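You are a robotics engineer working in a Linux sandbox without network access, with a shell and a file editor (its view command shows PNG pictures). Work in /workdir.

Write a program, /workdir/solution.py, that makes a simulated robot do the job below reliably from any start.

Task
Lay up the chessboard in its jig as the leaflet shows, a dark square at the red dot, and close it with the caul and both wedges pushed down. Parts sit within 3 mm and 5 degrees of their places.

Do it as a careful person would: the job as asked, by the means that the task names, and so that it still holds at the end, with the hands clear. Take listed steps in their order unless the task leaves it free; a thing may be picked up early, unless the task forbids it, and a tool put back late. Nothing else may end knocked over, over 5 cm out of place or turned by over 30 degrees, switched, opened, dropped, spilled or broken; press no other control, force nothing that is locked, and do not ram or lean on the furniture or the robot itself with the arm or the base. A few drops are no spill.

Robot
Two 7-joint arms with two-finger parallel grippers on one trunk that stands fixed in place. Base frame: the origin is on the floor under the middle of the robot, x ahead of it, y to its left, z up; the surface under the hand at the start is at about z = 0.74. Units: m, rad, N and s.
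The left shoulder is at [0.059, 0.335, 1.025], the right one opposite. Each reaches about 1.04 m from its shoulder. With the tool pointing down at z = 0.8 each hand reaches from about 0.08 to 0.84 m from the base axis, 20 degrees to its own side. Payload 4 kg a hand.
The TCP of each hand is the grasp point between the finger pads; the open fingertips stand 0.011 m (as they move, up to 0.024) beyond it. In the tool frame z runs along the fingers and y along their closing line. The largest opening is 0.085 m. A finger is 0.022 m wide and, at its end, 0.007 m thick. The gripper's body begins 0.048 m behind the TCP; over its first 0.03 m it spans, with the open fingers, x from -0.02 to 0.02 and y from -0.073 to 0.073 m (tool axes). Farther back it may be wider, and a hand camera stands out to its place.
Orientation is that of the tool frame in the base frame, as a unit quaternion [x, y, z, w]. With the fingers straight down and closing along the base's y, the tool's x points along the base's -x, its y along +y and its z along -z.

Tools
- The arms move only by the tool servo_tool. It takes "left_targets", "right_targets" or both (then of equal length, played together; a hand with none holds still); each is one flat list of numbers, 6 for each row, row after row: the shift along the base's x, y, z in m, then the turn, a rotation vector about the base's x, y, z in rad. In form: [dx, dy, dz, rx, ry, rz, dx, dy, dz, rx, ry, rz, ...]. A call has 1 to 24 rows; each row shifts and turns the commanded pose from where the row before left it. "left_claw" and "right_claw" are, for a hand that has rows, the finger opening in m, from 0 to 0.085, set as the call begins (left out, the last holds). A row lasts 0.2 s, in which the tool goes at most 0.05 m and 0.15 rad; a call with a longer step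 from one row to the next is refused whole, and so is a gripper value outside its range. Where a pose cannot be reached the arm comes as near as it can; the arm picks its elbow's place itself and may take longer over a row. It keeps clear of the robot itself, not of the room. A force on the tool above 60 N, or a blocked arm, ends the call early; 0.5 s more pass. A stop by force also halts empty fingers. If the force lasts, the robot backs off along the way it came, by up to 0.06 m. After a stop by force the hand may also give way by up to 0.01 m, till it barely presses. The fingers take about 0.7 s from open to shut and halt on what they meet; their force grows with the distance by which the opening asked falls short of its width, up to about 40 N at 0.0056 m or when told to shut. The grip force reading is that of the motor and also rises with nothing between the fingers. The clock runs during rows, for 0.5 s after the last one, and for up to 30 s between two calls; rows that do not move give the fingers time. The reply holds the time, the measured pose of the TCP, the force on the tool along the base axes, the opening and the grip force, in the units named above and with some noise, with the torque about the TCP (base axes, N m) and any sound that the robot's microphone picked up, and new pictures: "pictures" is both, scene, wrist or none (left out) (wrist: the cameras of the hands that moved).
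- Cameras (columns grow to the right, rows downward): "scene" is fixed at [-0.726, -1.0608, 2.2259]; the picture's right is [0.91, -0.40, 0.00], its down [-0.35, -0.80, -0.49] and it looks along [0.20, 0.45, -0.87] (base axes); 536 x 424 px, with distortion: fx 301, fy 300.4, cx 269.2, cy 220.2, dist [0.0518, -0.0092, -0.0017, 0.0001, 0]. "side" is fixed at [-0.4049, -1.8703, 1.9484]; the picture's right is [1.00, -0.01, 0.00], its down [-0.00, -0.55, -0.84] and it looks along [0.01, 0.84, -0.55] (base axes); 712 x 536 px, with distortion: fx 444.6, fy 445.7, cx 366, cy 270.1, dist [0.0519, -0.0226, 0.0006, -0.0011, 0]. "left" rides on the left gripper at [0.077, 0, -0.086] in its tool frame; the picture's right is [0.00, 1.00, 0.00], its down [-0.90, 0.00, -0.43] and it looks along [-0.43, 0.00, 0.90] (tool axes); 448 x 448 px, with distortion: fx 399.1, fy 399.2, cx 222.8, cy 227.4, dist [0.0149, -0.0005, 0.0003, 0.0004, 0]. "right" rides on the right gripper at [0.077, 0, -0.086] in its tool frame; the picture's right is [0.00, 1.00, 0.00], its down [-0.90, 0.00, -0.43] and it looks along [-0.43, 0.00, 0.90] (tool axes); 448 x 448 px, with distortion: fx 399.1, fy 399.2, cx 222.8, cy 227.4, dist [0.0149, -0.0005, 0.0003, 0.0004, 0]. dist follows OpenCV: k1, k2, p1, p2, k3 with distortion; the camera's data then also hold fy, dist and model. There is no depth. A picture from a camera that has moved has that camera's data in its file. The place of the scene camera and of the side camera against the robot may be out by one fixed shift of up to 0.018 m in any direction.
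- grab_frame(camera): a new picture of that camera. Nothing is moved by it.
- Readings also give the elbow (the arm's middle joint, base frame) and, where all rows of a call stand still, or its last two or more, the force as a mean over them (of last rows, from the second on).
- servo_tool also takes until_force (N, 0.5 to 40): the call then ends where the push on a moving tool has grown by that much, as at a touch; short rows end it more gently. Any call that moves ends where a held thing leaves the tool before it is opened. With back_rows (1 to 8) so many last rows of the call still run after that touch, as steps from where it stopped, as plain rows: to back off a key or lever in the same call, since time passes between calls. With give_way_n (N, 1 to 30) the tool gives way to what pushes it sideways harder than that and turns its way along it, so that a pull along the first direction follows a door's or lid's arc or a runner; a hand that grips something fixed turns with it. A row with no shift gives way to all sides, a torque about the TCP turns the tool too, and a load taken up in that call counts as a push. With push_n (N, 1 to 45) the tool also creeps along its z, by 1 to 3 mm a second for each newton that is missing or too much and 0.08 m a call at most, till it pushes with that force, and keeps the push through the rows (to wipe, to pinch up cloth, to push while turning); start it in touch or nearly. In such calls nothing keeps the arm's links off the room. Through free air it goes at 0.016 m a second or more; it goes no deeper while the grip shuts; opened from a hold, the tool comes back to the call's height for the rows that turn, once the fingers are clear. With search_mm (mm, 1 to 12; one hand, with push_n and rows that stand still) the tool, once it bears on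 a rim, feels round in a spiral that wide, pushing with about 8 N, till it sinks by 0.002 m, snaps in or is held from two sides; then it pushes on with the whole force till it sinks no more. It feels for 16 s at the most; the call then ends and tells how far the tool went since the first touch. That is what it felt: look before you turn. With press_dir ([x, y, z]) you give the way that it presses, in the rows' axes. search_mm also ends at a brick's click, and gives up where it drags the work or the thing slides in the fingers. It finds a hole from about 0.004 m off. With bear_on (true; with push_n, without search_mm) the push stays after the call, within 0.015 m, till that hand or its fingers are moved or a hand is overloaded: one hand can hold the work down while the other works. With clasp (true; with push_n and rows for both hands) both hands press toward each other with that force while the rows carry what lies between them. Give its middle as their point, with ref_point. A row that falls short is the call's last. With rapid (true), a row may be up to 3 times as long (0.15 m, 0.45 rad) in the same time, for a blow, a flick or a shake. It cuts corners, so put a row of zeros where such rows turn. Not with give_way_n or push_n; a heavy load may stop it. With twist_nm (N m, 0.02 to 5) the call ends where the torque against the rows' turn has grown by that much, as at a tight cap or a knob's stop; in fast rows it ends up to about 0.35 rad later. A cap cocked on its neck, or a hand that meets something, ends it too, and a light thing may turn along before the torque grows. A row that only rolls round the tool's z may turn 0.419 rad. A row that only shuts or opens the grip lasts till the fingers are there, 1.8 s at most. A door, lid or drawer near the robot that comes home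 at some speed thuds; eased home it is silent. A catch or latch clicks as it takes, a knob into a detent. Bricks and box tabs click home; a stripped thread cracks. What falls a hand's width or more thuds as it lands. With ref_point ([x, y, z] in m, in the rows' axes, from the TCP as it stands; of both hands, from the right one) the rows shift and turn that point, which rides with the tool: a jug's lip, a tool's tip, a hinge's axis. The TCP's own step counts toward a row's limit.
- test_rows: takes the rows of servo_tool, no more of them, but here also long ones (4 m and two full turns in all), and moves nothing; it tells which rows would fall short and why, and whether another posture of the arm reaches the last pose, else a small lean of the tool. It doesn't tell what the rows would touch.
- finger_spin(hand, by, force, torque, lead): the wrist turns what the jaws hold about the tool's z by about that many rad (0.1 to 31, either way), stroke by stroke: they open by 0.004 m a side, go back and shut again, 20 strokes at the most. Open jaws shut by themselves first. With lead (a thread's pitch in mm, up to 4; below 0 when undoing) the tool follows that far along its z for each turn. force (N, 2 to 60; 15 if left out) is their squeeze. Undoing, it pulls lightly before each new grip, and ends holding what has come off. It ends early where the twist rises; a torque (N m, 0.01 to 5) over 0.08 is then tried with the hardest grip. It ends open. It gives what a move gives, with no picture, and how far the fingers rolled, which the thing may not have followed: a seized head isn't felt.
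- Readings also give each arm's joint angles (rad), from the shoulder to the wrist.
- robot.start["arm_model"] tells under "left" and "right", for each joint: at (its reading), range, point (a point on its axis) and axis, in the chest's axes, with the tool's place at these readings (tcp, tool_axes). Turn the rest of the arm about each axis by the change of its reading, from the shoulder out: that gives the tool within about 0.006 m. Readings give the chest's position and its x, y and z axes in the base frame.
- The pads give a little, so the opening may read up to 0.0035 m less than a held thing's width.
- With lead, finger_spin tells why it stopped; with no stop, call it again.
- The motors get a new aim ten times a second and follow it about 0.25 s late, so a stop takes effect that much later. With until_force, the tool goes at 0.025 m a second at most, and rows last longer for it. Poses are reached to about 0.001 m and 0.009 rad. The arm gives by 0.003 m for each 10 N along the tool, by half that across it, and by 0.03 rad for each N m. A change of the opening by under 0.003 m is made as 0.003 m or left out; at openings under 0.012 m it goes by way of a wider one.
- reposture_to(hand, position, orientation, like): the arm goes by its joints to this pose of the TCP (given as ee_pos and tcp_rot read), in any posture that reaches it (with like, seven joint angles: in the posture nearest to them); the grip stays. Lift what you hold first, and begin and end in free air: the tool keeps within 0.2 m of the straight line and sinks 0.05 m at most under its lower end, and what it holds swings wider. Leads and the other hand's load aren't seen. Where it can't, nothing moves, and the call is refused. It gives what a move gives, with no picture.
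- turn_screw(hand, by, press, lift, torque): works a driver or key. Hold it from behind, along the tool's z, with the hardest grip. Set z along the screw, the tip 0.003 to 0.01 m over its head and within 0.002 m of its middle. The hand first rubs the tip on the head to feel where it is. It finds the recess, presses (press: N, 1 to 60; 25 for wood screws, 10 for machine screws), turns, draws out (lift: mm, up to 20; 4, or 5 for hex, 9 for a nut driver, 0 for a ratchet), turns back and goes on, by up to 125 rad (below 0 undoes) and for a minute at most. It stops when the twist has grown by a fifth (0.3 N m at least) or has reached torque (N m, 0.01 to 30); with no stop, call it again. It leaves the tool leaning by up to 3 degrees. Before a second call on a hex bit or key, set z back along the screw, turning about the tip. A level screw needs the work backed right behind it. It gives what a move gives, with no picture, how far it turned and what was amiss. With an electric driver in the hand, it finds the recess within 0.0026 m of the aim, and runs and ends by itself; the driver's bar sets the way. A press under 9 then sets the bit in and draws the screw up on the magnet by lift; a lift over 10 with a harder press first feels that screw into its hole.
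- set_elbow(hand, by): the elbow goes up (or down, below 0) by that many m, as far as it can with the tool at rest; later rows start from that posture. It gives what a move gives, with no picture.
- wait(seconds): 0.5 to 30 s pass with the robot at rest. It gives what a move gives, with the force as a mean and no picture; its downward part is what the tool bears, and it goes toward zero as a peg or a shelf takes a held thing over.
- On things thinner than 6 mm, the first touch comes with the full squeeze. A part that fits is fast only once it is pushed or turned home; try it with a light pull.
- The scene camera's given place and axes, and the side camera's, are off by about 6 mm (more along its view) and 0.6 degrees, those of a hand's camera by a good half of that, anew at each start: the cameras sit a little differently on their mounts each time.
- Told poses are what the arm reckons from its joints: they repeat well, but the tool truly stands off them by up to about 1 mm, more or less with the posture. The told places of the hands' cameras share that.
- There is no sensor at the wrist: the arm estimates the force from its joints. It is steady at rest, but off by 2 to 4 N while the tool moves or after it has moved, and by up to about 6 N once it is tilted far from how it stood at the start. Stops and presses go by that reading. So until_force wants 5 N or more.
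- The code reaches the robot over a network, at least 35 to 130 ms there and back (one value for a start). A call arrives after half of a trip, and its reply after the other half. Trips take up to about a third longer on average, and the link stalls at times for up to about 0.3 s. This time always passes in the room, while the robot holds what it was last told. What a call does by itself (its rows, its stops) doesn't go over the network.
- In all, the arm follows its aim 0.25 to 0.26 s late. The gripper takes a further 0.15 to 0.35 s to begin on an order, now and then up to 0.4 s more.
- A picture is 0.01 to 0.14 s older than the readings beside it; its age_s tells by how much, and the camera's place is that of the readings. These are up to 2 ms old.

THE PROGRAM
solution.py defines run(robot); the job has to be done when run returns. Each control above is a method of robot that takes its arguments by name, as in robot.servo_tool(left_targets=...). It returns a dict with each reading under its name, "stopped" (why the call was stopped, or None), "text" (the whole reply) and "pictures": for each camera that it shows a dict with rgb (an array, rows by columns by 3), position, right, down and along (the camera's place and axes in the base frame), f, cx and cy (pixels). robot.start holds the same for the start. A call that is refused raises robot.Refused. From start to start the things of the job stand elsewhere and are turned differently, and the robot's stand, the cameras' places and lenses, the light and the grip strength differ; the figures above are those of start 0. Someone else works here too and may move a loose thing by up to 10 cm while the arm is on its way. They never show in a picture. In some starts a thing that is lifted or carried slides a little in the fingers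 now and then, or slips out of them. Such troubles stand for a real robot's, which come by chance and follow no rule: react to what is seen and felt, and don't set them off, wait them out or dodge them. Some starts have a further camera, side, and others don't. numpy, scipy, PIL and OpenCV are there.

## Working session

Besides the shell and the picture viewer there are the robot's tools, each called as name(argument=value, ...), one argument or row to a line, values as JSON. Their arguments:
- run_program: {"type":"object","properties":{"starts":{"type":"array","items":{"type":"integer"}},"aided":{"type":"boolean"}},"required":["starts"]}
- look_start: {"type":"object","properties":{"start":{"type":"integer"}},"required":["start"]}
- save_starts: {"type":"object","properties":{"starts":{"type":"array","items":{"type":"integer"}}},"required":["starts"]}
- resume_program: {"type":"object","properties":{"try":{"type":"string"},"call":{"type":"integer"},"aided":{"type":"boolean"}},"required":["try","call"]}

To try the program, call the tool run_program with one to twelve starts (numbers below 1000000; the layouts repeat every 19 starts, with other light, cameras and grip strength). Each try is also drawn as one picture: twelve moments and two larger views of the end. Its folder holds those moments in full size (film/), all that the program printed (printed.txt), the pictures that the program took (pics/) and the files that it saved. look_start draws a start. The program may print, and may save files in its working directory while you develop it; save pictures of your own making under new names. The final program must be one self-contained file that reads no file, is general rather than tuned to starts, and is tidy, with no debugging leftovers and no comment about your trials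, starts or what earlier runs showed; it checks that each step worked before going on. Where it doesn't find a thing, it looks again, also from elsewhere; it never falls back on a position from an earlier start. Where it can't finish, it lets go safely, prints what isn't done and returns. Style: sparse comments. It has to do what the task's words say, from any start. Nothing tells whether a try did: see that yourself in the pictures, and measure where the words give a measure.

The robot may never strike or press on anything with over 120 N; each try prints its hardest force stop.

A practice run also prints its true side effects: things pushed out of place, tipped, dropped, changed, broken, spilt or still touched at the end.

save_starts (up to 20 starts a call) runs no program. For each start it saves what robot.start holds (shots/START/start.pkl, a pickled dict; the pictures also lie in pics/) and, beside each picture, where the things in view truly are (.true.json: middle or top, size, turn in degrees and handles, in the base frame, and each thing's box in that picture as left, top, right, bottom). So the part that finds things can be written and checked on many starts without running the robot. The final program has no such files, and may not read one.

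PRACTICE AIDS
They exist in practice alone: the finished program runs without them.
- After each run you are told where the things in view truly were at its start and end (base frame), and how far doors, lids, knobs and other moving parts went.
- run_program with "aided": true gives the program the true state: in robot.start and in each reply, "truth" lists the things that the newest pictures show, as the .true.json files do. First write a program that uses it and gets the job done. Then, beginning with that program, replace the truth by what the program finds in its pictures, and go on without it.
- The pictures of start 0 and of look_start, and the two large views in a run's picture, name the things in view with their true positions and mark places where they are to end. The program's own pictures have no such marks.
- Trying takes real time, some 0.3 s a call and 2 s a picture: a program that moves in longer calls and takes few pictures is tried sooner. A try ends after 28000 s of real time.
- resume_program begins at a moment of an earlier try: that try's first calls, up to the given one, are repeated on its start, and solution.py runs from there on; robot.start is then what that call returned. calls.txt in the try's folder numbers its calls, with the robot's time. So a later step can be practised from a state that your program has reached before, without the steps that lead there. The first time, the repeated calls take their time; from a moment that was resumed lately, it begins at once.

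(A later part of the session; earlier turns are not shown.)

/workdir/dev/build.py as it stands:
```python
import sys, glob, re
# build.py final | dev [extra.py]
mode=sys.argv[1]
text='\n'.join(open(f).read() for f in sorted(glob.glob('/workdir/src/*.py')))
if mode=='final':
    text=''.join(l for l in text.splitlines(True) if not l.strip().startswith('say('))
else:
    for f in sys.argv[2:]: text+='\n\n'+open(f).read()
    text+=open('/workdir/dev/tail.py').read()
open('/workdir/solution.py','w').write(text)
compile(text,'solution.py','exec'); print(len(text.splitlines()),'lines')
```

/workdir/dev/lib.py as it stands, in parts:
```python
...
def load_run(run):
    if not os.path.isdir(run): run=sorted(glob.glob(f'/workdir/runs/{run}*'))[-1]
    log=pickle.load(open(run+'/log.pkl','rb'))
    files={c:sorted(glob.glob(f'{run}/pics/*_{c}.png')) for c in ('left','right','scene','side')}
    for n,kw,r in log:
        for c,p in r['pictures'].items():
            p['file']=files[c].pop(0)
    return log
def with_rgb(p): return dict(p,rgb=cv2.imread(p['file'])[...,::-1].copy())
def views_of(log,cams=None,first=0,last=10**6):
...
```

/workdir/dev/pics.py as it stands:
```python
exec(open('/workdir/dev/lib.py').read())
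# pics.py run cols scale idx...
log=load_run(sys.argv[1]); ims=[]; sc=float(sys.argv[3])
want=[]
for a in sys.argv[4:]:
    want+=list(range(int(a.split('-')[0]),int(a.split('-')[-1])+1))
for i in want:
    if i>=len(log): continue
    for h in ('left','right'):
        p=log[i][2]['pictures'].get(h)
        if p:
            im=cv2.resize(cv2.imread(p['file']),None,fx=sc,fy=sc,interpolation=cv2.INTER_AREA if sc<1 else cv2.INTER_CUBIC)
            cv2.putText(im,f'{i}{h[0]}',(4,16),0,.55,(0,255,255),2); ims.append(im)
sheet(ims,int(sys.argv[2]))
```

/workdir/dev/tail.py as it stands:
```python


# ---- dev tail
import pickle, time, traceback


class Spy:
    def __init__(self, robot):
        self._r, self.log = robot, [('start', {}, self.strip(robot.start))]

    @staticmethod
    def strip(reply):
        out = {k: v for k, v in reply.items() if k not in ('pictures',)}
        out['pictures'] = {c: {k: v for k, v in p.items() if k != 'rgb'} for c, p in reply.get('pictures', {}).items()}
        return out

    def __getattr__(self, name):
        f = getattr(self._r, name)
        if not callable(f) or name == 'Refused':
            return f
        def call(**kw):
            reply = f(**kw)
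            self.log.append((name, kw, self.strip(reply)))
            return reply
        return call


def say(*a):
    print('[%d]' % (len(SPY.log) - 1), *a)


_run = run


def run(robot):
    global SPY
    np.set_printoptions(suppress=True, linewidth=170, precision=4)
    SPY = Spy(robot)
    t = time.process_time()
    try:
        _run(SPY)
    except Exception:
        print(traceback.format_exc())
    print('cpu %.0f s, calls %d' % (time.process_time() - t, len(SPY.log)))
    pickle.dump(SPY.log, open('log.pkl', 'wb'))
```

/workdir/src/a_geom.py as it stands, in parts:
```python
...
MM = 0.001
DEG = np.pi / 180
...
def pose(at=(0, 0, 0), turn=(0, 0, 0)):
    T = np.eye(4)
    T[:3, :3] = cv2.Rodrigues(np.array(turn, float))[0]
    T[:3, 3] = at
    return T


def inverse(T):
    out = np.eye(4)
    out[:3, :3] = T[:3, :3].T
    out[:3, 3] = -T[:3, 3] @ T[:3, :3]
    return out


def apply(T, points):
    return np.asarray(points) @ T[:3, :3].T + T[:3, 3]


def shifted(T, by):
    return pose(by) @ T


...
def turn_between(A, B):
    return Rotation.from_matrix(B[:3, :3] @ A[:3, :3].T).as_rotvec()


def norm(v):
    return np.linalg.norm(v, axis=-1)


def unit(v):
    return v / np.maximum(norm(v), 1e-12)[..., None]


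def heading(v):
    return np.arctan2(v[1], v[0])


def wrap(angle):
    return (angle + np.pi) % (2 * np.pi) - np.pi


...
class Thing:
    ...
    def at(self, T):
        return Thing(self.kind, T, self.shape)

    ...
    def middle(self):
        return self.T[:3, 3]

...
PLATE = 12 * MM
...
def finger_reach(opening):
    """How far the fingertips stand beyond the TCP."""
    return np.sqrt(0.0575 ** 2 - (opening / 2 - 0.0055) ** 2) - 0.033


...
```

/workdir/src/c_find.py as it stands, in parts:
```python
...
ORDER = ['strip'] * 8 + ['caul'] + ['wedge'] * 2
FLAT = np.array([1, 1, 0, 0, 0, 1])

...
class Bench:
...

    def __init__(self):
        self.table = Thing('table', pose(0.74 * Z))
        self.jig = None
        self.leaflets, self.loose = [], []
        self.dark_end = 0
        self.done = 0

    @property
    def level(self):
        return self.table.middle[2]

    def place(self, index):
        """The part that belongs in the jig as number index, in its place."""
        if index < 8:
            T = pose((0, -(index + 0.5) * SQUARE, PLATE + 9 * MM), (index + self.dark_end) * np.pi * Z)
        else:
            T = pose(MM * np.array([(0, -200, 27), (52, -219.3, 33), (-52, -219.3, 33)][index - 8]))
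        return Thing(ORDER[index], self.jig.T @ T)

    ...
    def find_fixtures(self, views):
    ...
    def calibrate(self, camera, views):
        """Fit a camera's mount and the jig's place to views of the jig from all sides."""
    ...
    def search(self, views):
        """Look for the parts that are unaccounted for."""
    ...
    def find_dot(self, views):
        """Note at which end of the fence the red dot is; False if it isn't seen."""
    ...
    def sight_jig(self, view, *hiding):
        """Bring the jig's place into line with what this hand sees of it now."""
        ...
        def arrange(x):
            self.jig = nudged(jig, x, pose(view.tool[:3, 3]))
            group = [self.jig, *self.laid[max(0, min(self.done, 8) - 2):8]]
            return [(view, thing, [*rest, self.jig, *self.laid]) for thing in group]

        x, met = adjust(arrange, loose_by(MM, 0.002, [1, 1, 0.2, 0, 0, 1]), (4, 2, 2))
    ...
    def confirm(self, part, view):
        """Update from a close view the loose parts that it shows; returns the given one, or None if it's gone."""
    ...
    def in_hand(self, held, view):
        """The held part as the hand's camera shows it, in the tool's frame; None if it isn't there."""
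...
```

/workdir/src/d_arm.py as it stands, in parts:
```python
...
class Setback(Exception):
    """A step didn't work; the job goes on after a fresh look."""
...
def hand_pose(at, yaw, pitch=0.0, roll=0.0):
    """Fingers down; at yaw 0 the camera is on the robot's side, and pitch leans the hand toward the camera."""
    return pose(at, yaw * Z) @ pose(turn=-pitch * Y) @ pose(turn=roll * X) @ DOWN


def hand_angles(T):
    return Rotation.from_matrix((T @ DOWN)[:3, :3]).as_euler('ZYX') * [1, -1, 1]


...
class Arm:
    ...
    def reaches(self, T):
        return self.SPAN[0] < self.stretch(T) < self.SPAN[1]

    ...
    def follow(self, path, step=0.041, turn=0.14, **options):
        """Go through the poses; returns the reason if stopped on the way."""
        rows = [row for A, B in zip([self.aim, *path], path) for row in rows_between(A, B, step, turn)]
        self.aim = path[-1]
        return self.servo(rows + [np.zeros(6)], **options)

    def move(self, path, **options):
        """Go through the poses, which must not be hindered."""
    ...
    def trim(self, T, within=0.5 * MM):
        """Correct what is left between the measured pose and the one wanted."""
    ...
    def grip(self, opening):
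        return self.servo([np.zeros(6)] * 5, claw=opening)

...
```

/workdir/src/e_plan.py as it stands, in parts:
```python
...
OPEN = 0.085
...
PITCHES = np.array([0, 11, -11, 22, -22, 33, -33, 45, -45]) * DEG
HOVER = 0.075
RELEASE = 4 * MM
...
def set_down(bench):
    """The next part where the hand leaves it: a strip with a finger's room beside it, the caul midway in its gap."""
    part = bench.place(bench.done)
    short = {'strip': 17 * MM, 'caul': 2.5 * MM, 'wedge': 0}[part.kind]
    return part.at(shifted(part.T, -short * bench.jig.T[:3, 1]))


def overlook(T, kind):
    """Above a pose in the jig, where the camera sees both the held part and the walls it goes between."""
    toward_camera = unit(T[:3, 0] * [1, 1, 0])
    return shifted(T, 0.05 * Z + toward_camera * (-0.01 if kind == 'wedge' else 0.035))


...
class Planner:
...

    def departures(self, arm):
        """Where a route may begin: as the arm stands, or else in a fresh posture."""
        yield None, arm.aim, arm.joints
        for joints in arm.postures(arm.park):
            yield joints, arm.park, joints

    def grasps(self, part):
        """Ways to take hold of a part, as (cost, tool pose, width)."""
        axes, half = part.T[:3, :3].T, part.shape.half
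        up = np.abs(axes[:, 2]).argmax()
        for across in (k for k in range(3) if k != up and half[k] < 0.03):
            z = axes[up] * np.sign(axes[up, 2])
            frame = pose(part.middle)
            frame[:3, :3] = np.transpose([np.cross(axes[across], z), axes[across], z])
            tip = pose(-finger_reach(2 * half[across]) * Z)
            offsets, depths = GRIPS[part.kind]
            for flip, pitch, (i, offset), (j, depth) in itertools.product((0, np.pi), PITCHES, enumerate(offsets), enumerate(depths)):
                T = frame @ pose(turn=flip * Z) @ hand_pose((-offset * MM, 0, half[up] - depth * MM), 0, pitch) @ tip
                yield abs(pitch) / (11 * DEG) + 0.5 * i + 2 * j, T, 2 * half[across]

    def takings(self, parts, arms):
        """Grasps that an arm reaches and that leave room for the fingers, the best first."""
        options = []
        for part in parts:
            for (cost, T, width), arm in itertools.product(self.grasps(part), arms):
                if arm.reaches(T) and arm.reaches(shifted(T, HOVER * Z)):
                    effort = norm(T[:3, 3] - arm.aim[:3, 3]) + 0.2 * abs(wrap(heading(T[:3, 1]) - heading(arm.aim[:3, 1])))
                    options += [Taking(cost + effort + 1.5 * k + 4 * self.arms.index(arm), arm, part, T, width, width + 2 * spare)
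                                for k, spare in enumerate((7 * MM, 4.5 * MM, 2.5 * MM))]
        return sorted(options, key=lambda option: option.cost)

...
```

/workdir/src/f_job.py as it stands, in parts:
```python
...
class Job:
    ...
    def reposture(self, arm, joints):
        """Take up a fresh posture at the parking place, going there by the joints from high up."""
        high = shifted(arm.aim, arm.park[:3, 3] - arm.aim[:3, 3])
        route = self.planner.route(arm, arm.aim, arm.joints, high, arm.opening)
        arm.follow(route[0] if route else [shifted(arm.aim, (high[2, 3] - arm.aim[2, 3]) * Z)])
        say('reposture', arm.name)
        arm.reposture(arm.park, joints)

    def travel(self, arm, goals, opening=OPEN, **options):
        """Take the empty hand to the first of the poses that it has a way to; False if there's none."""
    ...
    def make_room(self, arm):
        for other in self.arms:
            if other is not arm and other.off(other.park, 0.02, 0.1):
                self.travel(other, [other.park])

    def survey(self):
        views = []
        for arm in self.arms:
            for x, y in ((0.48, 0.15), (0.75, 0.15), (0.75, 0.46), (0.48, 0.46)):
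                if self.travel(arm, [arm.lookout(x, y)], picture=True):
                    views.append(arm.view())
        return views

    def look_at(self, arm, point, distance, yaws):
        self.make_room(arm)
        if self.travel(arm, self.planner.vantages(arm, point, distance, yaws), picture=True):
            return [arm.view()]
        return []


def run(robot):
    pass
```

View /workdir/view/a.png

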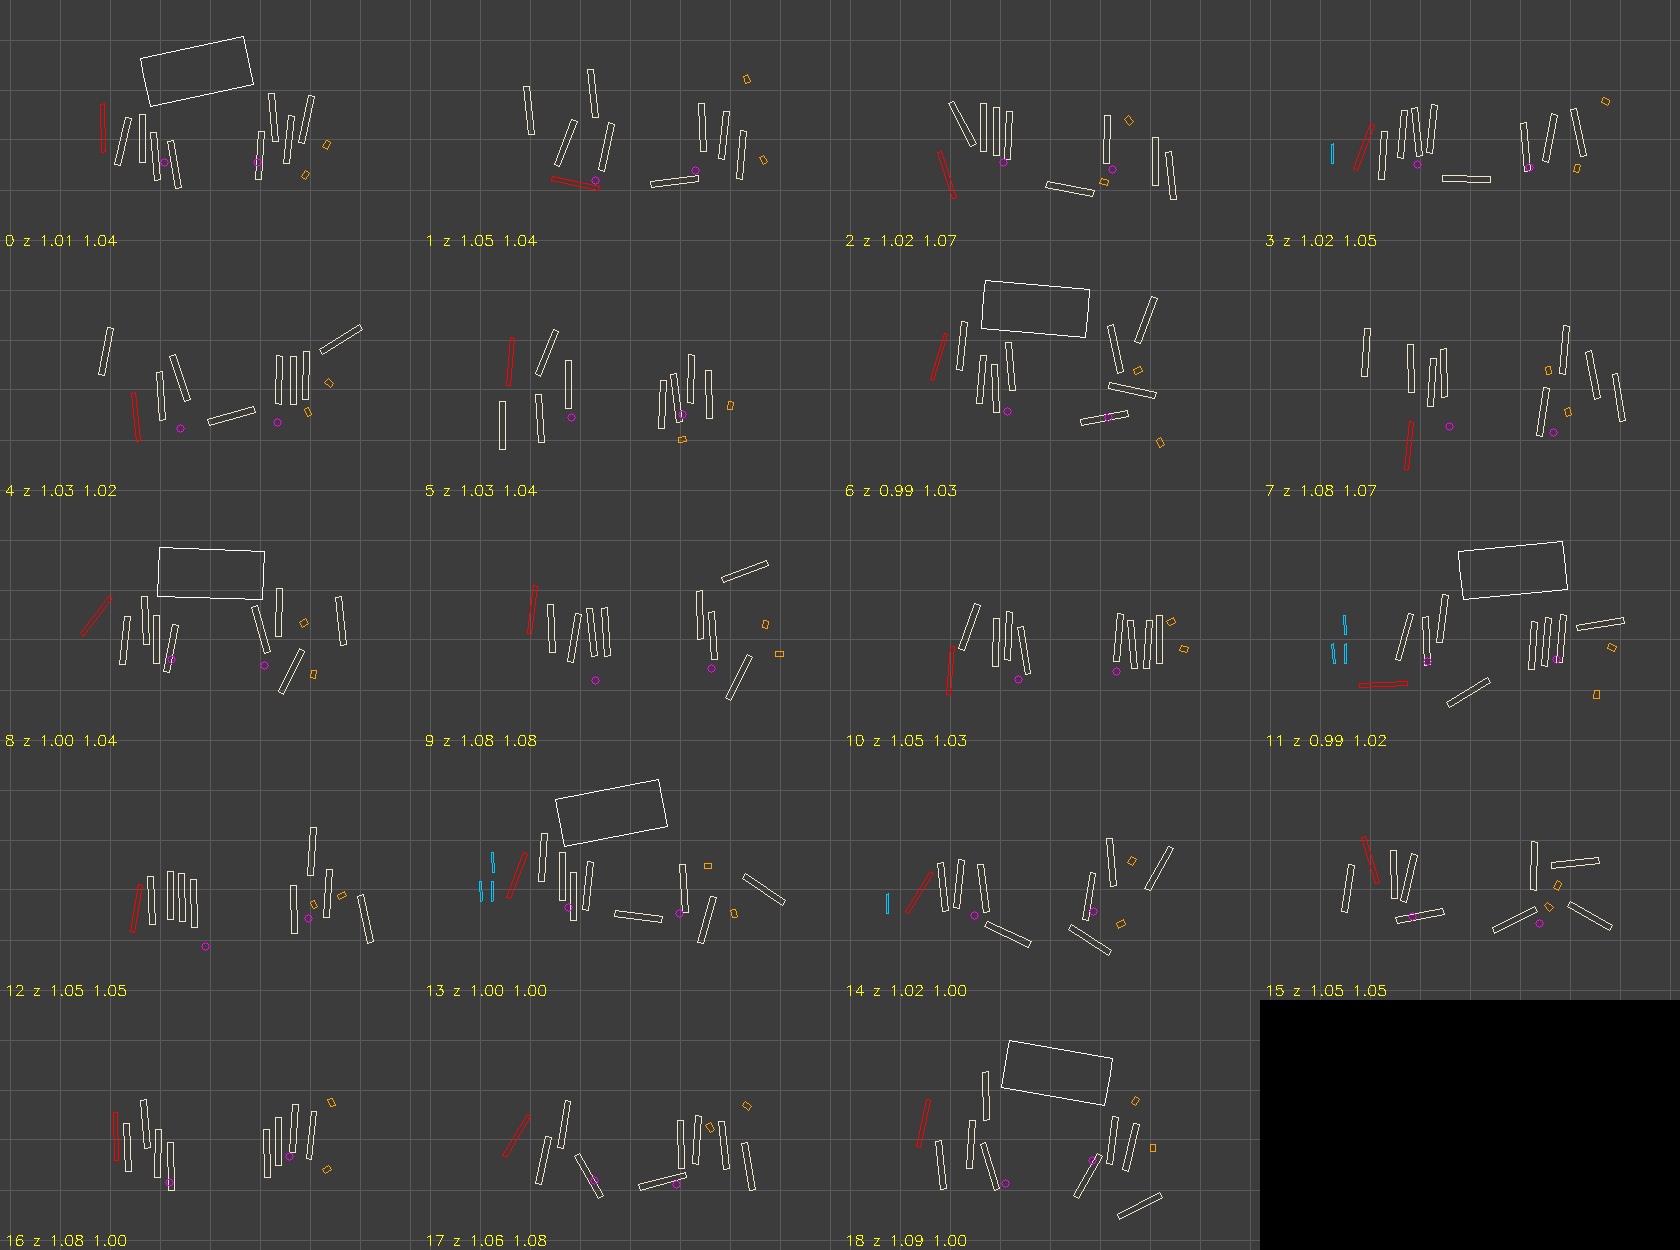

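```bash
cd /workdir; cp -r src /tmp/src_ctx2; python - <<'E'
s=open('src/f_job.py').read()
s=s[:s.index('\n\ndef run(robot)')]
s+='''
    def prepare(self):
        bench = self.bench
        views = self.survey()
        bench.find_fixtures(views)
        if not bench.jig:
            raise Setback('the jig was not found')
        for arm in reversed(self.arms):
            for yaw in (180, 90, 0, -90):
                views += self.look_at(arm, apply(bench.jig.T, (0, -0.12, PLATE)), 0.29, [yaw * DEG])
            met = bench.calibrate(arm.camera, [view for view in views if view.camera is arm.camera])
            say('calibrated', arm.name, round(met, 2), bench.jig.middle)
            if met < 0.7:
                raise Setback('the jig was not seen clearly')
        if not bench.find_dot(views):
            raise Setback('the red dot was not found')
        bench.search(views)
        say('found', len(bench.loose), 'dark end', bench.dark_end)

    def fetch(self, planning, parts):
        """Pick up one of the parts by a plan that planning gives, and carry it to that plan's goal."""
        bench, plan = self.bench, planning(parts, self.arms)
        for _ in range(4):
            if not plan:
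                raise Setback('no way to take a %s was found' % parts[0].kind)
            arm = plan.taking.arm
            self.make_room(arm)
            if plan.posture is not None:
                self.reposture(arm, plan.posture)
            arm.move(plan.way, claw=OPEN, picture=True)
            part = bench.confirm(plan.taking.part, arm.view())
            if not part:
                raise Setback('a %s has moved' % parts[0].kind)
            say('confirmed', part.kind, part.middle, 'moved', ((part.middle - plan.taking.part.middle) * 1000).round(1), 'by', arm.name, (hand_angles(arm.T) / DEG).round())
            plan = planning([part], self.arms)
            if plan and plan.taking.arm is arm and plan.posture is None and not arm.off(plan.taking.hover, 0.015, 0.2):
                break
        else:
            raise Setback('a %s keeps moving' % part.kind)
        taking = plan.taking
        arm.move([taking.hover], claw=taking.opening)
        arm.move([taking.T], until_force=10)
        arm.grip(0)
        if abs(arm.opening - taking.width + 0.5 * MM) > 3 * MM:
            raise Setback('the grip missed the %s' % part.kind)
        bench.loose.remove(part)
        arm.held = taking.held
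        route = self.planner.route(arm, arm.aim, arm.joints, plan.goal, taking.width, arm.held)
        if not route:
            raise Setback('no way to carry the %s was found' % part.kind)
        arm.move(route[0], picture=True)
        return arm

    def insert(self, arm):
        """Put the held part between its walls: one end first, against its wall, then the other."""
        bench, view = self.bench, arm.view()
        held = bench.in_hand(arm.held, view)
        if not held:
            raise Setback('the %s is not seen in the hand' % arm.held.kind)
        arm.held = held
        bench.sight_jig(view, held.at(arm.T @ held.T))
        above, dipped, against, levelled, down = [T @ inverse(held.T) for T in entry(bench, held.at(arm.T @ held.T))]
        arm.move([above])
        arm.trim(above)
        arm.move([dipped], until_force=8)
        stopped = arm.follow([against], step=MM, until_force=8)
        say('against', bool(stopped), ((arm.T - against)[:3, 3] * 1000).round(1), np.round(arm.reply[arm.name + '_contact_force'], 1))
        slack = (arm.aim - against)[:3, 3]
        arm.follow([shifted(levelled, slack)], turn=0.03)
        say('levelled', np.round(arm.reply[arm.name + '_contact_force'], 1))
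        stopped = arm.follow([shifted(down, -2.5 * MM * Z)], step=2 * MM, until_force=10, picture=True)
        say('down', bool(stopped), ((arm.T - down)[:3, 3] * 1000).round(1), np.round(arm.reply[arm.name + '_contact_force'], 1))
        if (arm.T - down)[2, 3] > 3 * MM:
            raise Setback('the %s did not go in' % held.kind)
        if held.kind == 'caul':
            stopped = arm.follow([shifted(arm.T, 5 * MM * bench.jig.T[:3, 1] + 0.5 * MM * Z)], step=MM, until_force=10)
            say('slid', bool(stopped), ((arm.T - down)[:3, 3] * 1000).round(1), np.round(arm.reply[arm.name + '_contact_force'], 1))

    def let_go(self, arm):
        part = arm.held.at(arm.T @ arm.held.T)
        arm.grip(arm.opening + RELEASE)
        arm.held = None
        self.bench.loose.append(part)
        self.check(arm, part)

    def check(self, arm, part):
        """Lift the hand off a part and see how that lies."""
        arm.move([shifted(arm.aim, 0.02 * Z)], step=0.01)
        arm.move([shifted(arm.aim, (HOVER - 0.02) * Z)], claw=OPEN, picture=True)
        view = arm.view()
        part = self.bench.confirm(part, view)
        say('lies', part and self.bench.error(part))
        if not part:
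            raise Setback('a part is not where it was left')

    def poke(self, tip, push, force):
        """Bring shut fingertips down to a point and push on from there, up to a force; returns the arm."""
        for arm in sorted(self.arms, key=lambda arm: norm(arm.aim[:3, 3] - tip)):
            self.make_room(arm)
            if self.travel(arm, self.planner.pointings(arm, tip + 0.015 * Z), 0.0):
                arm.move([shifted(arm.aim, -0.015 * Z)], until_force=10)
                stopped = arm.follow([shifted(arm.aim, push)], step=2 * MM, until_force=force)
                say('poked', bool(stopped), ((apply(arm.T, finger_reach(0) * Z) - tip) * 1000).round(1), np.round(arm.reply[arm.name + '_contact_force'], 1))
                arm.move([shifted(arm.T, -2 * MM * unit(push))])
                return arm
        raise Setback('the jig is out of reach')

    def push_home(self, strip):
        home, way = self.bench.place(self.bench.done), self.bench.jig.T[:3, 1]
        gap = (home.middle - strip.middle) @ way
        arm = self.poke(home.middle + 3 * MM * Z - (gap + 0.028) * way, (gap + 0.013) * way, 10)
        strip.T = home.T
        self.check(arm, strip)

    def press(self, index):
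        wedge = self.bench.place(index)
        arm = self.poke(wedge.middle + 0.027 * Z, -0.018 * Z, 25)
        arm.move([shifted(arm.aim, HOVER * Z)])

    def advance(self):
        """Take the next step toward having one more part in its place."""
        bench = self.bench
        parts = [part for part in bench.loose if part.kind == ORDER[bench.done]]
        if not parts:
            raise Setback('no %s was found' % ORDER[bench.done])
        for part in parts:
            along, across, up, turn = np.abs(bench.error(part))
            if max(along, across, up) < 2.2 and turn < 3:
                bench.loose.remove(part)
                bench.done += 1
                return
            if part.kind == 'strip' and max(along, up) < 2.2 and turn < 8 and across < 60:
                return self.push_home(part)
        arm = self.fetch(self.planner.laying, parts)
        self.insert(arm)
        self.let_go(arm)

    def run(self):
        self.prepare()
        for _ in range(40):
            if self.bench.done < len(ORDER):
                self.advance()
        for index in (9, 10):
            self.press(index)
        for arm in self.arms:
            self.travel(arm, [arm.park])


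def run(robot):
    Job(robot).run()
'''
open('src/f_job.py','w').write(s)

s=open('src/e_plan.py').read()
s=s.replace('''def overlook(T, kind):''','''def entry(bench, part):
    """Poses of a part on its way into the jig: tilted above it, dipped in, against the wall, level, down."""
    spot, jig = set_down(bench), bench.jig.T
    if spot.kind == 'caul' and spot.T[:3, 0] @ part.T[:3, 0] < 0:
        spot = spot.at(spot.T @ pose(turn=np.pi * Z))
    edge = shifted(jig, spot.middle - jig[:3, 3]) @ pose(-spot.shape.half * [1, 0, 1])
    tilt, dip, off, back = (12, 16.1, 2.5, -1.6) if spot.kind == 'wedge' else (3.5, 5.7, 3, 0)
    steps = [(off, back, dip + 20, tilt), (off, back, dip, tilt), (-1.5, back, dip, tilt), (-1.2, back, dip, 0), (-0.3, 0, 0, 0)]
    return [edge @ pose(MM * np.array(step[:3]), -step[3] * DEG * Y) @ inverse(edge) @ spot.T for step in steps]


def overlook(T, kind):''')
s=s.replace('''    def departures(self, arm):''','''    def pointings(self, arm, tip):
        """Poses with the shut fingertips at a point and square to the jig, the most upright first."""
        square = heading(self.bench.jig.T[:3, 0])
        yaws = sorted((square, square + np.pi), key=lambda yaw: abs(wrap(yaw - hand_angles(arm.aim)[0])))
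        for pitch, yaw in itertools.product(PITCHES[:5], yaws):
            T = hand_pose(tip, yaw, pitch) @ pose(-finger_reach(0) * Z)
            if arm.reaches(shifted(T, HOVER * Z)) and arm.reaches(shifted(T, -0.02 * Z)):
                yield T

    def departures(self, arm):''')
s=s.replace("cost + effort + 1.5 * k + 4 * self.arms.index(arm)","cost + effort + 1.5 * k + 2 * (arm.side * part.middle[1] < -0.05)")
s=s.replace("yield abs(pitch) / (11 * DEG) + 0.5 * i + 2 * j, T, 2 * half[across]","yield abs(pitch) / (11 * DEG) + 0.5 * i + 2 * j + 6 * (part.kind == 'wedge' and across > 0), T, 2 * half[across]")
open('src/e_plan.py','w').write(s)

s=open('src/c_find.py').read()
s=s.replace('''    @property
    def laid(self):''','''    def error(self, part):
        """How far a part is from the next place: along the jig's axes in mm, and in degrees."""
        home = self.place(self.done)
        turn = min(norm(turn_between(part.T, home.T @ pose(turn=flip))) for flip in SYMMETRIES[part.kind])
        return np.r_[(part.middle - home.middle) @ self.jig.T[:3, :3] / MM, turn / DEG].round(1)

    @property
    def laid(self):''')
s=s.replace("FLAT = np.array","SYMMETRIES = {'strip': [0 * X, np.pi * X], 'caul': [0 * X, *np.pi * np.eye(3)], 'wedge': [0 * X]}\nFLAT = np.array")
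s=s.replace('''            group = [self.jig, *self.laid[max(0, min(self.done, 8) - 2):8]]
            return [(view, thing, [*rest, self.jig, *self.laid]) for thing in group]
''','''            group = [self.jig, *self.laid]
            return [(view, thing, [t for t in rest + group if t is not thing]) for thing in group[:1] + group[1:9][-2:]]
''')
open('src/c_find.py','w').write(s)
E
python dev/build.py dev
```

```text
1237 lines
```

run_program(
  starts=[0],
  aided=true,
)

```text
start 0: the program ran to its end; ended at 105 s after 23 calls; force stops 0; side effects: none; picture: runs/010_start0/film.png
truly, at the start (base frame, m): checkered strip middle [0.503, 0.142, 0.749], turned -80.0 degrees; checkered strip middle [0.535, 0.218, 0.749], turned -85.0 degrees; checkered strip middle [0.606, 0.27, 0.749], turned 90.0 degrees; checkered strip middle [0.594, 0.348, 0.749], turned 77.0 degrees; checkered strip middle [0.539, -0.201, 0.749], turned 87.0 degrees; checkered strip middle [0.69, -0.255, 0.749], turned 95.0 degrees; checkered strip middle [0.601, -0.316, 0.749], turned -95.0 degrees; checkered strip middle [0.682, -0.387, 0.749], turned -102.0 degrees; red caul middle [0.648, 0.428, 0.755], turned -89.0 degrees; cherry wedge middle [0.461, -0.381, 0.761], turned 56.0 degrees; cherry wedge middle [0.581, -0.467, 0.761], turned -117.0 degrees; leaflet middle [0.874, 0.053, 0.873], turned -78.0 degrees
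truly, at the end (base frame, m): checkered strip middle [0.503, 0.142, 0.749], turned -80.0 degrees; checkered strip middle [0.535, 0.218, 0.749], turned -85.0 degrees; checkered strip middle [0.606, 0.27, 0.749], turned 90.0 degrees; checkered strip middle [0.594, 0.348, 0.749], turned 77.0 degrees; checkered strip middle [0.539, -0.201, 0.749], turned 87.0 degrees; checkered strip middle [0.69, -0.255, 0.749], turned 95.0 degrees; checkered strip middle [0.601, -0.316, 0.749], turned -95.0 degrees; checkered strip middle [0.682, -0.387, 0.749], turned -102.0 degrees; red caul middle [0.648, 0.428, 0.755], turned -89.0 degrees; cherry wedge middle [0.461, -0.381, 0.761], turned 56.0 degrees; cherry wedge middle [0.581, -0.467, 0.761], turned -117.0 degrees; pointed oak bar middle [0.545, 0.549, 0.749], turned 1.0 degrees; pointed oak bar middle [0.545, 0.596, 0.749], turned 5.0 degrees; pointed oak bar middle [0.545, 0.643, 0.749], turned -2.0 degrees; pointed oak bar middle [0.66, 0.549, 0.749], turned 3.0 degrees; pointed oak bar middle [0.66, 0.596, 0.749], turned -5.0 degrees
[15] calibrated right 0.96 [0.605  0.0866 0.74  ]
[21] calibrated left 0.96 [0.6048 0.0873 0.74  ]
[21] found 11 dark end 0
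Traceback (most recent call last):
  File "solution.py", line 1233, in run
    _run(SPY)
    ~~~~^^^^^
  File "solution.py", line 1192, in run
    Job(robot).run()
    ~~~~~~~~~~~~~~^^
  File "solution.py", line 1184, in run
    self.advance()
    ~~~~~~~~~~~~^^
  File "solution.py", line 1176, in advance
    arm = self.fetch(self.planner.laying, parts)
  File "solution.py", line 1073, in fetch
    part = bench.confirm(plan.taking.part, arm.view())
  File "solution.py", line 623, in confirm
    self.loose += [moved] * (merit > 0)
                  ~~~~~~~~^~~~~~~~~~~~~
TypeError: can't multiply sequence by non-int of type 'numpy.bool'

cpu 24 s, calls 24
```

```bash
cd /workdir; sed -i 's/\[moved\] \* (merit > 0)/[moved] * bool(merit)/' src/c_find.py; python dev/build.py dev
```

```text
1237 lines
```

run_program(
  starts=[0],
  aided=true,
)

```text
start 0: the program ran to its end; ended at 515 s after 225 calls; force stops 0; side effects: none; picture: runs/011_start0/film.png
truly, at the start (base frame, m): checkered strip middle [0.503, 0.142, 0.749], turned -80.0 degrees; checkered strip middle [0.535, 0.218, 0.749], turned -85.0 degrees; checkered strip middle [0.606, 0.27, 0.749], turned 90.0 degrees; checkered strip middle [0.594, 0.348, 0.749], turned 77.0 degrees; checkered strip middle [0.539, -0.201, 0.749], turned 87.0 degrees; checkered strip middle [0.69, -0.255, 0.749], turned 95.0 degrees; checkered strip middle [0.601, -0.316, 0.749], turned -95.0 degrees; checkered strip middle [0.682, -0.387, 0.749], turned -102.0 degrees; red caul middle [0.648, 0.428, 0.755], turned -89.0 degrees; cherry wedge middle [0.461, -0.381, 0.761], turned 56.0 degrees; cherry wedge middle [0.581, -0.467, 0.761], turned -117.0 degrees; leaflet middle [0.874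, 0.053, 0.873], turned -78.0 degrees
truly, at the end (base frame, m): checkered strip middle [0.604, 0.004, 0.761], turned 90.0 degrees; checkered strip middle [0.604, -0.02, 0.761], turned -90.0 degrees; checkered strip middle [0.605, -0.068, 0.761], turned -90.0 degrees; checkered strip middle [0.604, 0.028, 0.761], turned -90.0 degrees; checkered strip middle [0.604, -0.092, 0.761], turned 90.0 degrees; checkered strip middle [0.605, 0.052, 0.761], turned 90.0 degrees; checkered strip middle [0.605, 0.076, 0.761], turned -90.0 degrees; checkered strip middle [0.605, -0.044, 0.761], turned 90.0 degrees; red caul middle [0.604, -0.115, 0.767], turned 90.0 degrees; cherry wedge middle [0.461, -0.381, 0.761], turned 56.0 degrees; cherry wedge middle [0.581, -0.467, 0.761], turned -117.0 degrees; leaflet middle [0.874, 0.053, 0.873], turned -78.0 degrees
e [ 0.2 -0.3 -0.6] [-0.8  1.1  4.1]
[129] lies [ -0.5 -17.3  -0.2   0.2]
[132] poked False [-1.  29.   0.3] [-1.  -4.1  0.1]
[135] lies [-0.4  0.6  0.2  1.4]
[137] confirmed strip [ 0.6821 -0.3884  0.749 ] moved [-0.1 -0.  -0. ] by right [168.   0.   0.]
[142] in hand 0.89 0.92 [ 1.1 -0.8  0.4] [-0.1  0.2 -0. ]
[142] jig [ 0.4  0.  -0.5  0.7] 0.82
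[148] against False [ 1.1 -0.   0.1] [ 2.3  0.1 -0.7]
[149] levelled [ 1.7 -0.2  2. ]
[150] down False [-0.1  0.5 -0.5] [ 0.2 -0.6  6.3]
[153] lies [ -0.4 -16.8  -0.5   0.2]
[156] poked False [-0.5 28.2  0.3] [-0.7 -4.   1.5]
[159] lies [-0.4 -0.3  0.2  0.8]
[162] confirmed strip [0.606  0.2688 0.749 ] moved [-0.1  0.1 -0. ] by left [180.   0.  -0.]
[167] in hand 0.93 0.94 [ 0.3 -0.9  1. ] [-0.2 -0.1  0.1]
[167] jig [-0.   0.7 -0.1  0.8] 0.9
[173] against False [1.2 1.  0.9] [ 4.3 -0.5  0.8]
[174] levelled [ 2.3 -1.3  0.5]
[175] down False [-0.2 -0.1  0.1] [ 1.6 -0.4  3.4]
[178] lies [ -0.4 -17.4   0.1   0.3]
[181] poked False [-0.8 28.5  1.9] [-1.  -4.3  3.5]
[184] lies [-0.4 -0.3  0.9  1.3]
[187] confirmed strip [ 0.5387 -0.2017  0.749 ] moved [-0.3  0.2  0. ] by right [177.  -0.  -0.]
[191] in hand 0.89 0.95 [ 0.6  1.2 -0.1] [-0.  -0.4  0. ]
[191] jig [-0.1 -1.3  0.1 -1.7] 0.89
[197] against False [ 1.  -0.1  0.6] [ 2.2 -0.6  0. ]
[198] levelled [2. 1. 2.]
[199] down False [-0.3  0.2 -0.4] [-1.5 -2.6  7.6]
[202] lies [ -0.7 -16.8  -0.2   0.1]
[205] poked False [-0.6 28.3  0.2] [-2.6 -5.5  1.7]
[208] lies [-0.3  0.1  0.3  0.6]
[210] confirmed caul [0.6475 0.4269 0.755 ] moved [-1.3 -0.1 -0. ] by left [-179.   -0.   -0.]
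[215] in hand 0.37 0.37 [ 2.1 -0.4  3.9] [ 0.   0.6 -0. ]
[215] jig [ 0.2  1.4 -0.1 -0.8] 0.81
[219] against False [0.7 0.3 0.7] [ 0.9 -0.4 -0.7]
[220] levelled [ 2.3 -0.2  0.3]
[221] down False [-0.2 -0.4 -1.1] [ 1.7 -1.2  0.9]
[222] slid False [-0.3  3.5 -0.3] [ 0.3 -2.9  0.7]
[225] lies None
Traceback (most recent call last):
  File "solution.py", line 1233, in run
    _run(SPY)
    ~~~~^^^^^
  File "solution.py", line 1192, in run
    Job(robot).run()
    ~~~~~~~~~~~~~~^^
  File "solution.py", line 1184, in run
    self.advance()
    ~~~~~~~~~~~~^^
  File "solution.py", line 1178, in advance
    self.let_go(arm)
    ~~~~~~~~~~~^^^^^
  File "solution.py", line 1126, in let_go
    self.check(arm, part)
    ~~~~~~~~~~^^^^^^^^^^^
  File "solution.py", line 1136, in check
    raise Setback('a part is not where it was left')
<run_path>.Setback: a part is not where it was left

cpu 49 s, calls 226
```

```bash
cd /workdir; head -70 runs/011_start0/printed.txt | cut -c1-150; python dev/pics.py 011 4 1 191 199 202 208 210 215 221 225
```

```text
[15] calibrated right 0.96 [0.6049 0.0867 0.74  ]
[21] calibrated left 0.96 [0.6046 0.0873 0.74  ]
[21] found 11 dark end 0
[23] confirmed strip [ 0.6013 -0.3174  0.749 ] moved [ 0.4 -0.   0. ] by right [175.  -0.   0.]
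[27] in hand 0.91 0.92 [ 1.5  0.9 -0.5] [ 0.  -0.1  0.1]
[27] jig [ 0.6 -0.6  0.   0.7] 0.88
[33] against False [ 0.9 -0.1  0.9] [1.1 0.3 1.1]
[34] levelled [ 0.  -0.8  1.8]
[35] down False [ 0.2  0.5 -0.6] [-1.6 -1.3  5.3]
[38] lies [ -0.6 -16.5  -0.6   0.2]
[41] poked False [ 0.4 27.6  0.6] [-1.6 -4.9  2.4]
[44] lies [-0.5 -0.1  0.3  0.6]
[45] confirmed strip [ 0.6899 -0.2568  0.749 ] moved [ 0.3  0.1 -0. ] by right [-175.    0.    0.]
[49] in hand 0.91 0.93 [-0.1  1.   1.7] [0.3 0.1 0.1]
[49] jig [-0.5 -0.   0.   0.2] 0.93
[55] against False [ 0.8 -0.5  0.3] [ 2.8  0.  -0.3]
[56] levelled [ 2.2 -1.4  1.4]
[57] down False [-0.3  0.2 -0.6] [-0.3 -1.2  5.9]
[60] lies [ -0.5 -16.9  -0.5   0.1]
[63] poked False [-0.7 27.9 -0.2] [-2.5 -5.1  2.3]
[66] lies [-0.   0.  -0.1  1.1]
[68] confirmed strip [0.594  0.3472 0.749 ] moved [ 0.2 -0.3 -0. ] by left [167.   0.   0.]
[73] in hand 0.92 0.94 [-1.4 -1.   2.2] [-0. -0.  0.]
[73] jig [-0.2  0.6 -0.2  0.7] 0.91
[79] against False [0.9 0.4 0.7] [ 4.3 -1.6 -0.5]
[80] levelled [ 3.6 -0.2  0.7]
[81] down False [-0.2  0.  -0.3] [ 0.7 -1.1  3.2]
[84] lies [ -0.4 -16.8  -0.3   0. ]
[87] poked False [-0.9 28.5  0.9] [ 1.  -3.5 -0.1]
[90] lies [-0.1  0.2  0.7  1.2]
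[91] confirmed strip [0.5027 0.1413 0.749 ] moved [-0.5  0.9  0. ] by left [11. -0.  0.]
[96] in hand 0.92 0.93 [-1.8  0.9  1.2] [ 0.3 -0.4  0.1]
[96] jig [-0.2 -0.4  0.2 -0.4] 0.89
[102] against False [1.3 0.  0.1] [ 2.7 -0.8 -0.1]
[103] levelled [ 3.4  0.3 -0.1]
[104] down False [ 0.  -0.5 -0.5] [-0.4  0.   2.9]
[107] lies [ -0.6 -18.   -0.5   0.1]
[110] poked False [-0.1 29.4  0.2] [ 1.7 -2.6  0.4]
[113] lies [-0.2  0.1 -0.1  0.7]
[114] confirmed strip [0.5341 0.2169 0.749 ] moved [-0.1 -0.3 -0. ] by left [-175.    0.    0.]
[118] in hand 0.9 0.92 [0.3 1.3 0.5] [0.5 0.  0.1]
[118] jig [-0.1 -0.1  0.1  0.2] 0.89
[124] against False [1.5 0.8 0.3] [ 3.6 -0.6  0.3]
[125] levelled [ 2.7  0.5 -0.5]
[126] down False [ 0.2 -0.3 -0.6] [-0.8  1.1  4.1]
[129] lies [ -0.5 -17.3  -0.2   0.2]
[132] poked False [-1.  29.   0.3] [-1.  -4.1  0.1]
[135] lies [-0.4  0.6  0.2  1.4]
[137] confirmed strip [ 0.6821 -0.3884  0.749 ] moved [-0.1 -0.  -0. ] by right [168.   0.   0.]
[142] in hand 0.89 0.92 [ 1.1 -0.8  0.4] [-0.1  0.2 -0. ]
[142] jig [ 0.4  0.  -0.5  0.7] 0.82
[148] against False [ 1.1 -0.   0.1] [ 2.3  0.1 -0.7]
[149] levelled [ 1.7 -0.2  2. ]
[150] down False [-0.1  0.5 -0.5] [ 0.2 -0.6  6.3]
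[153] lies [ -0.4 -16.8  -0.5   0.2]
[156] poked False [-0.5 28.2  0.3] [-0.7 -4.   1.5]
[159] lies [-0.4 -0.3  0.2  0.8]
[162] confirmed strip [0.606  0.2688 0.749 ] moved [-0.1  0.1 -0. ] by left [180.   0.  -0.]
[167] in hand 0.93 0.94 [ 0.3 -0.9  1. ] [-0.2 -0.1  0.1]
[167] jig [-0.   0.7 -0.1  0.8] 0.9
[173] against False [1.2 1.  0.9] [ 4.3 -0.5  0.8]
[174] levelled [ 2.3 -1.3  0.5]
[175] down False [-0.2 -0.1  0.1] [ 1.6 -0.4  3.4]
[178] lies [ -0.4 -17.4   0.1   0.3]
[181] poked False [-0.8 28.5  1.9] [-1.  -4.3  3.5]
[184] lies [-0.4 -0.3  0.9  1.3]
[187] confirmed strip [ 0.5387 -0.2017  0.749 ] moved [-0.3  0.2  0. ] by right [177.  -0.  -0.]
[191] in hand 0.89 0.95 [ 0.6  1.2 -0.1] [-0.  -0.4  0. ]
[191] jig [-0.1 -1.3  0.1 -1.7] 0.89
[197] against False [ 1.  -0.1  0.6] [ 2.2 -0.6  0. ]
```

View /workdir/view/a.png

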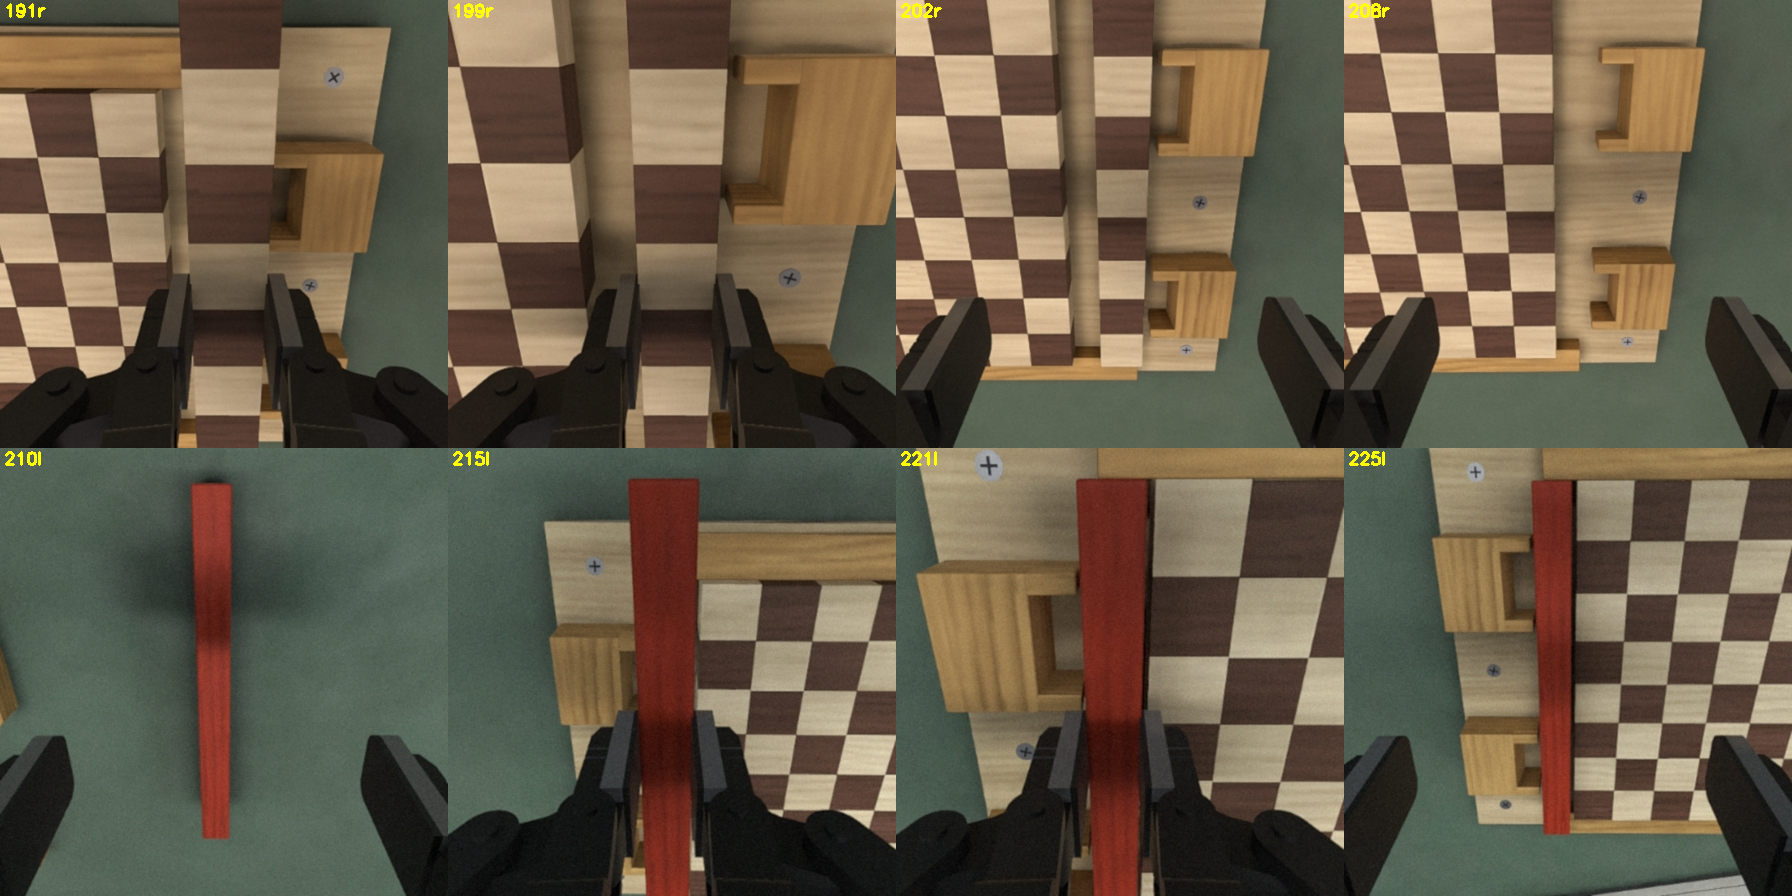

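```bash
cd /workdir; cat > /tmp/t.py <<'E'
exec(open('/workdir/dev/lib.py').read())
log=load_run('011'); V,cams=views_of(log,first=1)
print(cams['left'].cast,cams['right'].cast)
for n,pts in (('210l',[(212,60),(212,170),(212,280)]),('215l',[(215,60),(215,150),(215,250),(215,380),(270,160),(330,160)]),('225l',[(208,60),(208,170),(208,300),(250,60),(300,60),(50,200)])):
    v=V[n]; rgb=with_rgb(log[int(n[:-1])][2]['pictures']['left'])['rgb']
    for x,y in pts: print(n,(x,y),v.colour[y-3:y+4,x-3:x+4].mean((0,1)).round(2),rgb[y-3:y+4,x-3:x+4].mean((0,1)).round())
E
python /tmp/t.py
```

```text
[-0.1751 -0.1288] [-0.0988 -0.1722]
210l (212, 60) [-0.5   1.05 -0.07] [146.  59.  47.]
210l (212, 170) [-1.13  1.19 -0.17] [89. 29. 21.]
210l (212, 280) [-0.53  1.1  -0.11] [149.  57.  44.]
215l (215, 60) [-0.81  1.11 -0.12] [97. 36. 27.]
215l (215, 150) [-0.89  1.12 -0.15] [90. 33. 24.]
215l (215, 250) [-0.84  1.18 -0.21] [101.  34.  23.]
215l (215, 380) [-0.71  1.15 -0.17] [112.  40.  28.]
215l (270, 160) [ 0.55  0.24 -0.06] [161. 150. 124.]
215l (330, 160) [-0.41  0.44 -0.01] [73. 55. 48.]
225l (208, 60) [-0.71  1.11 -0.12] [106.  39.  30.]
225l (208, 170) [-0.56  1.11 -0.12] [125.  47.  35.]
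225l (208, 300) [-0.54  1.18 -0.21] [136.  47.  32.]
225l (250, 60) [ 0.39  0.26 -0.07] [138. 126. 103.]
225l (300, 60) [-0.44  0.42 -0.01] [69. 53. 46.]
225l (50, 200) [ 0.02 -0.01 -0.  ] [70. 85. 74.]
```

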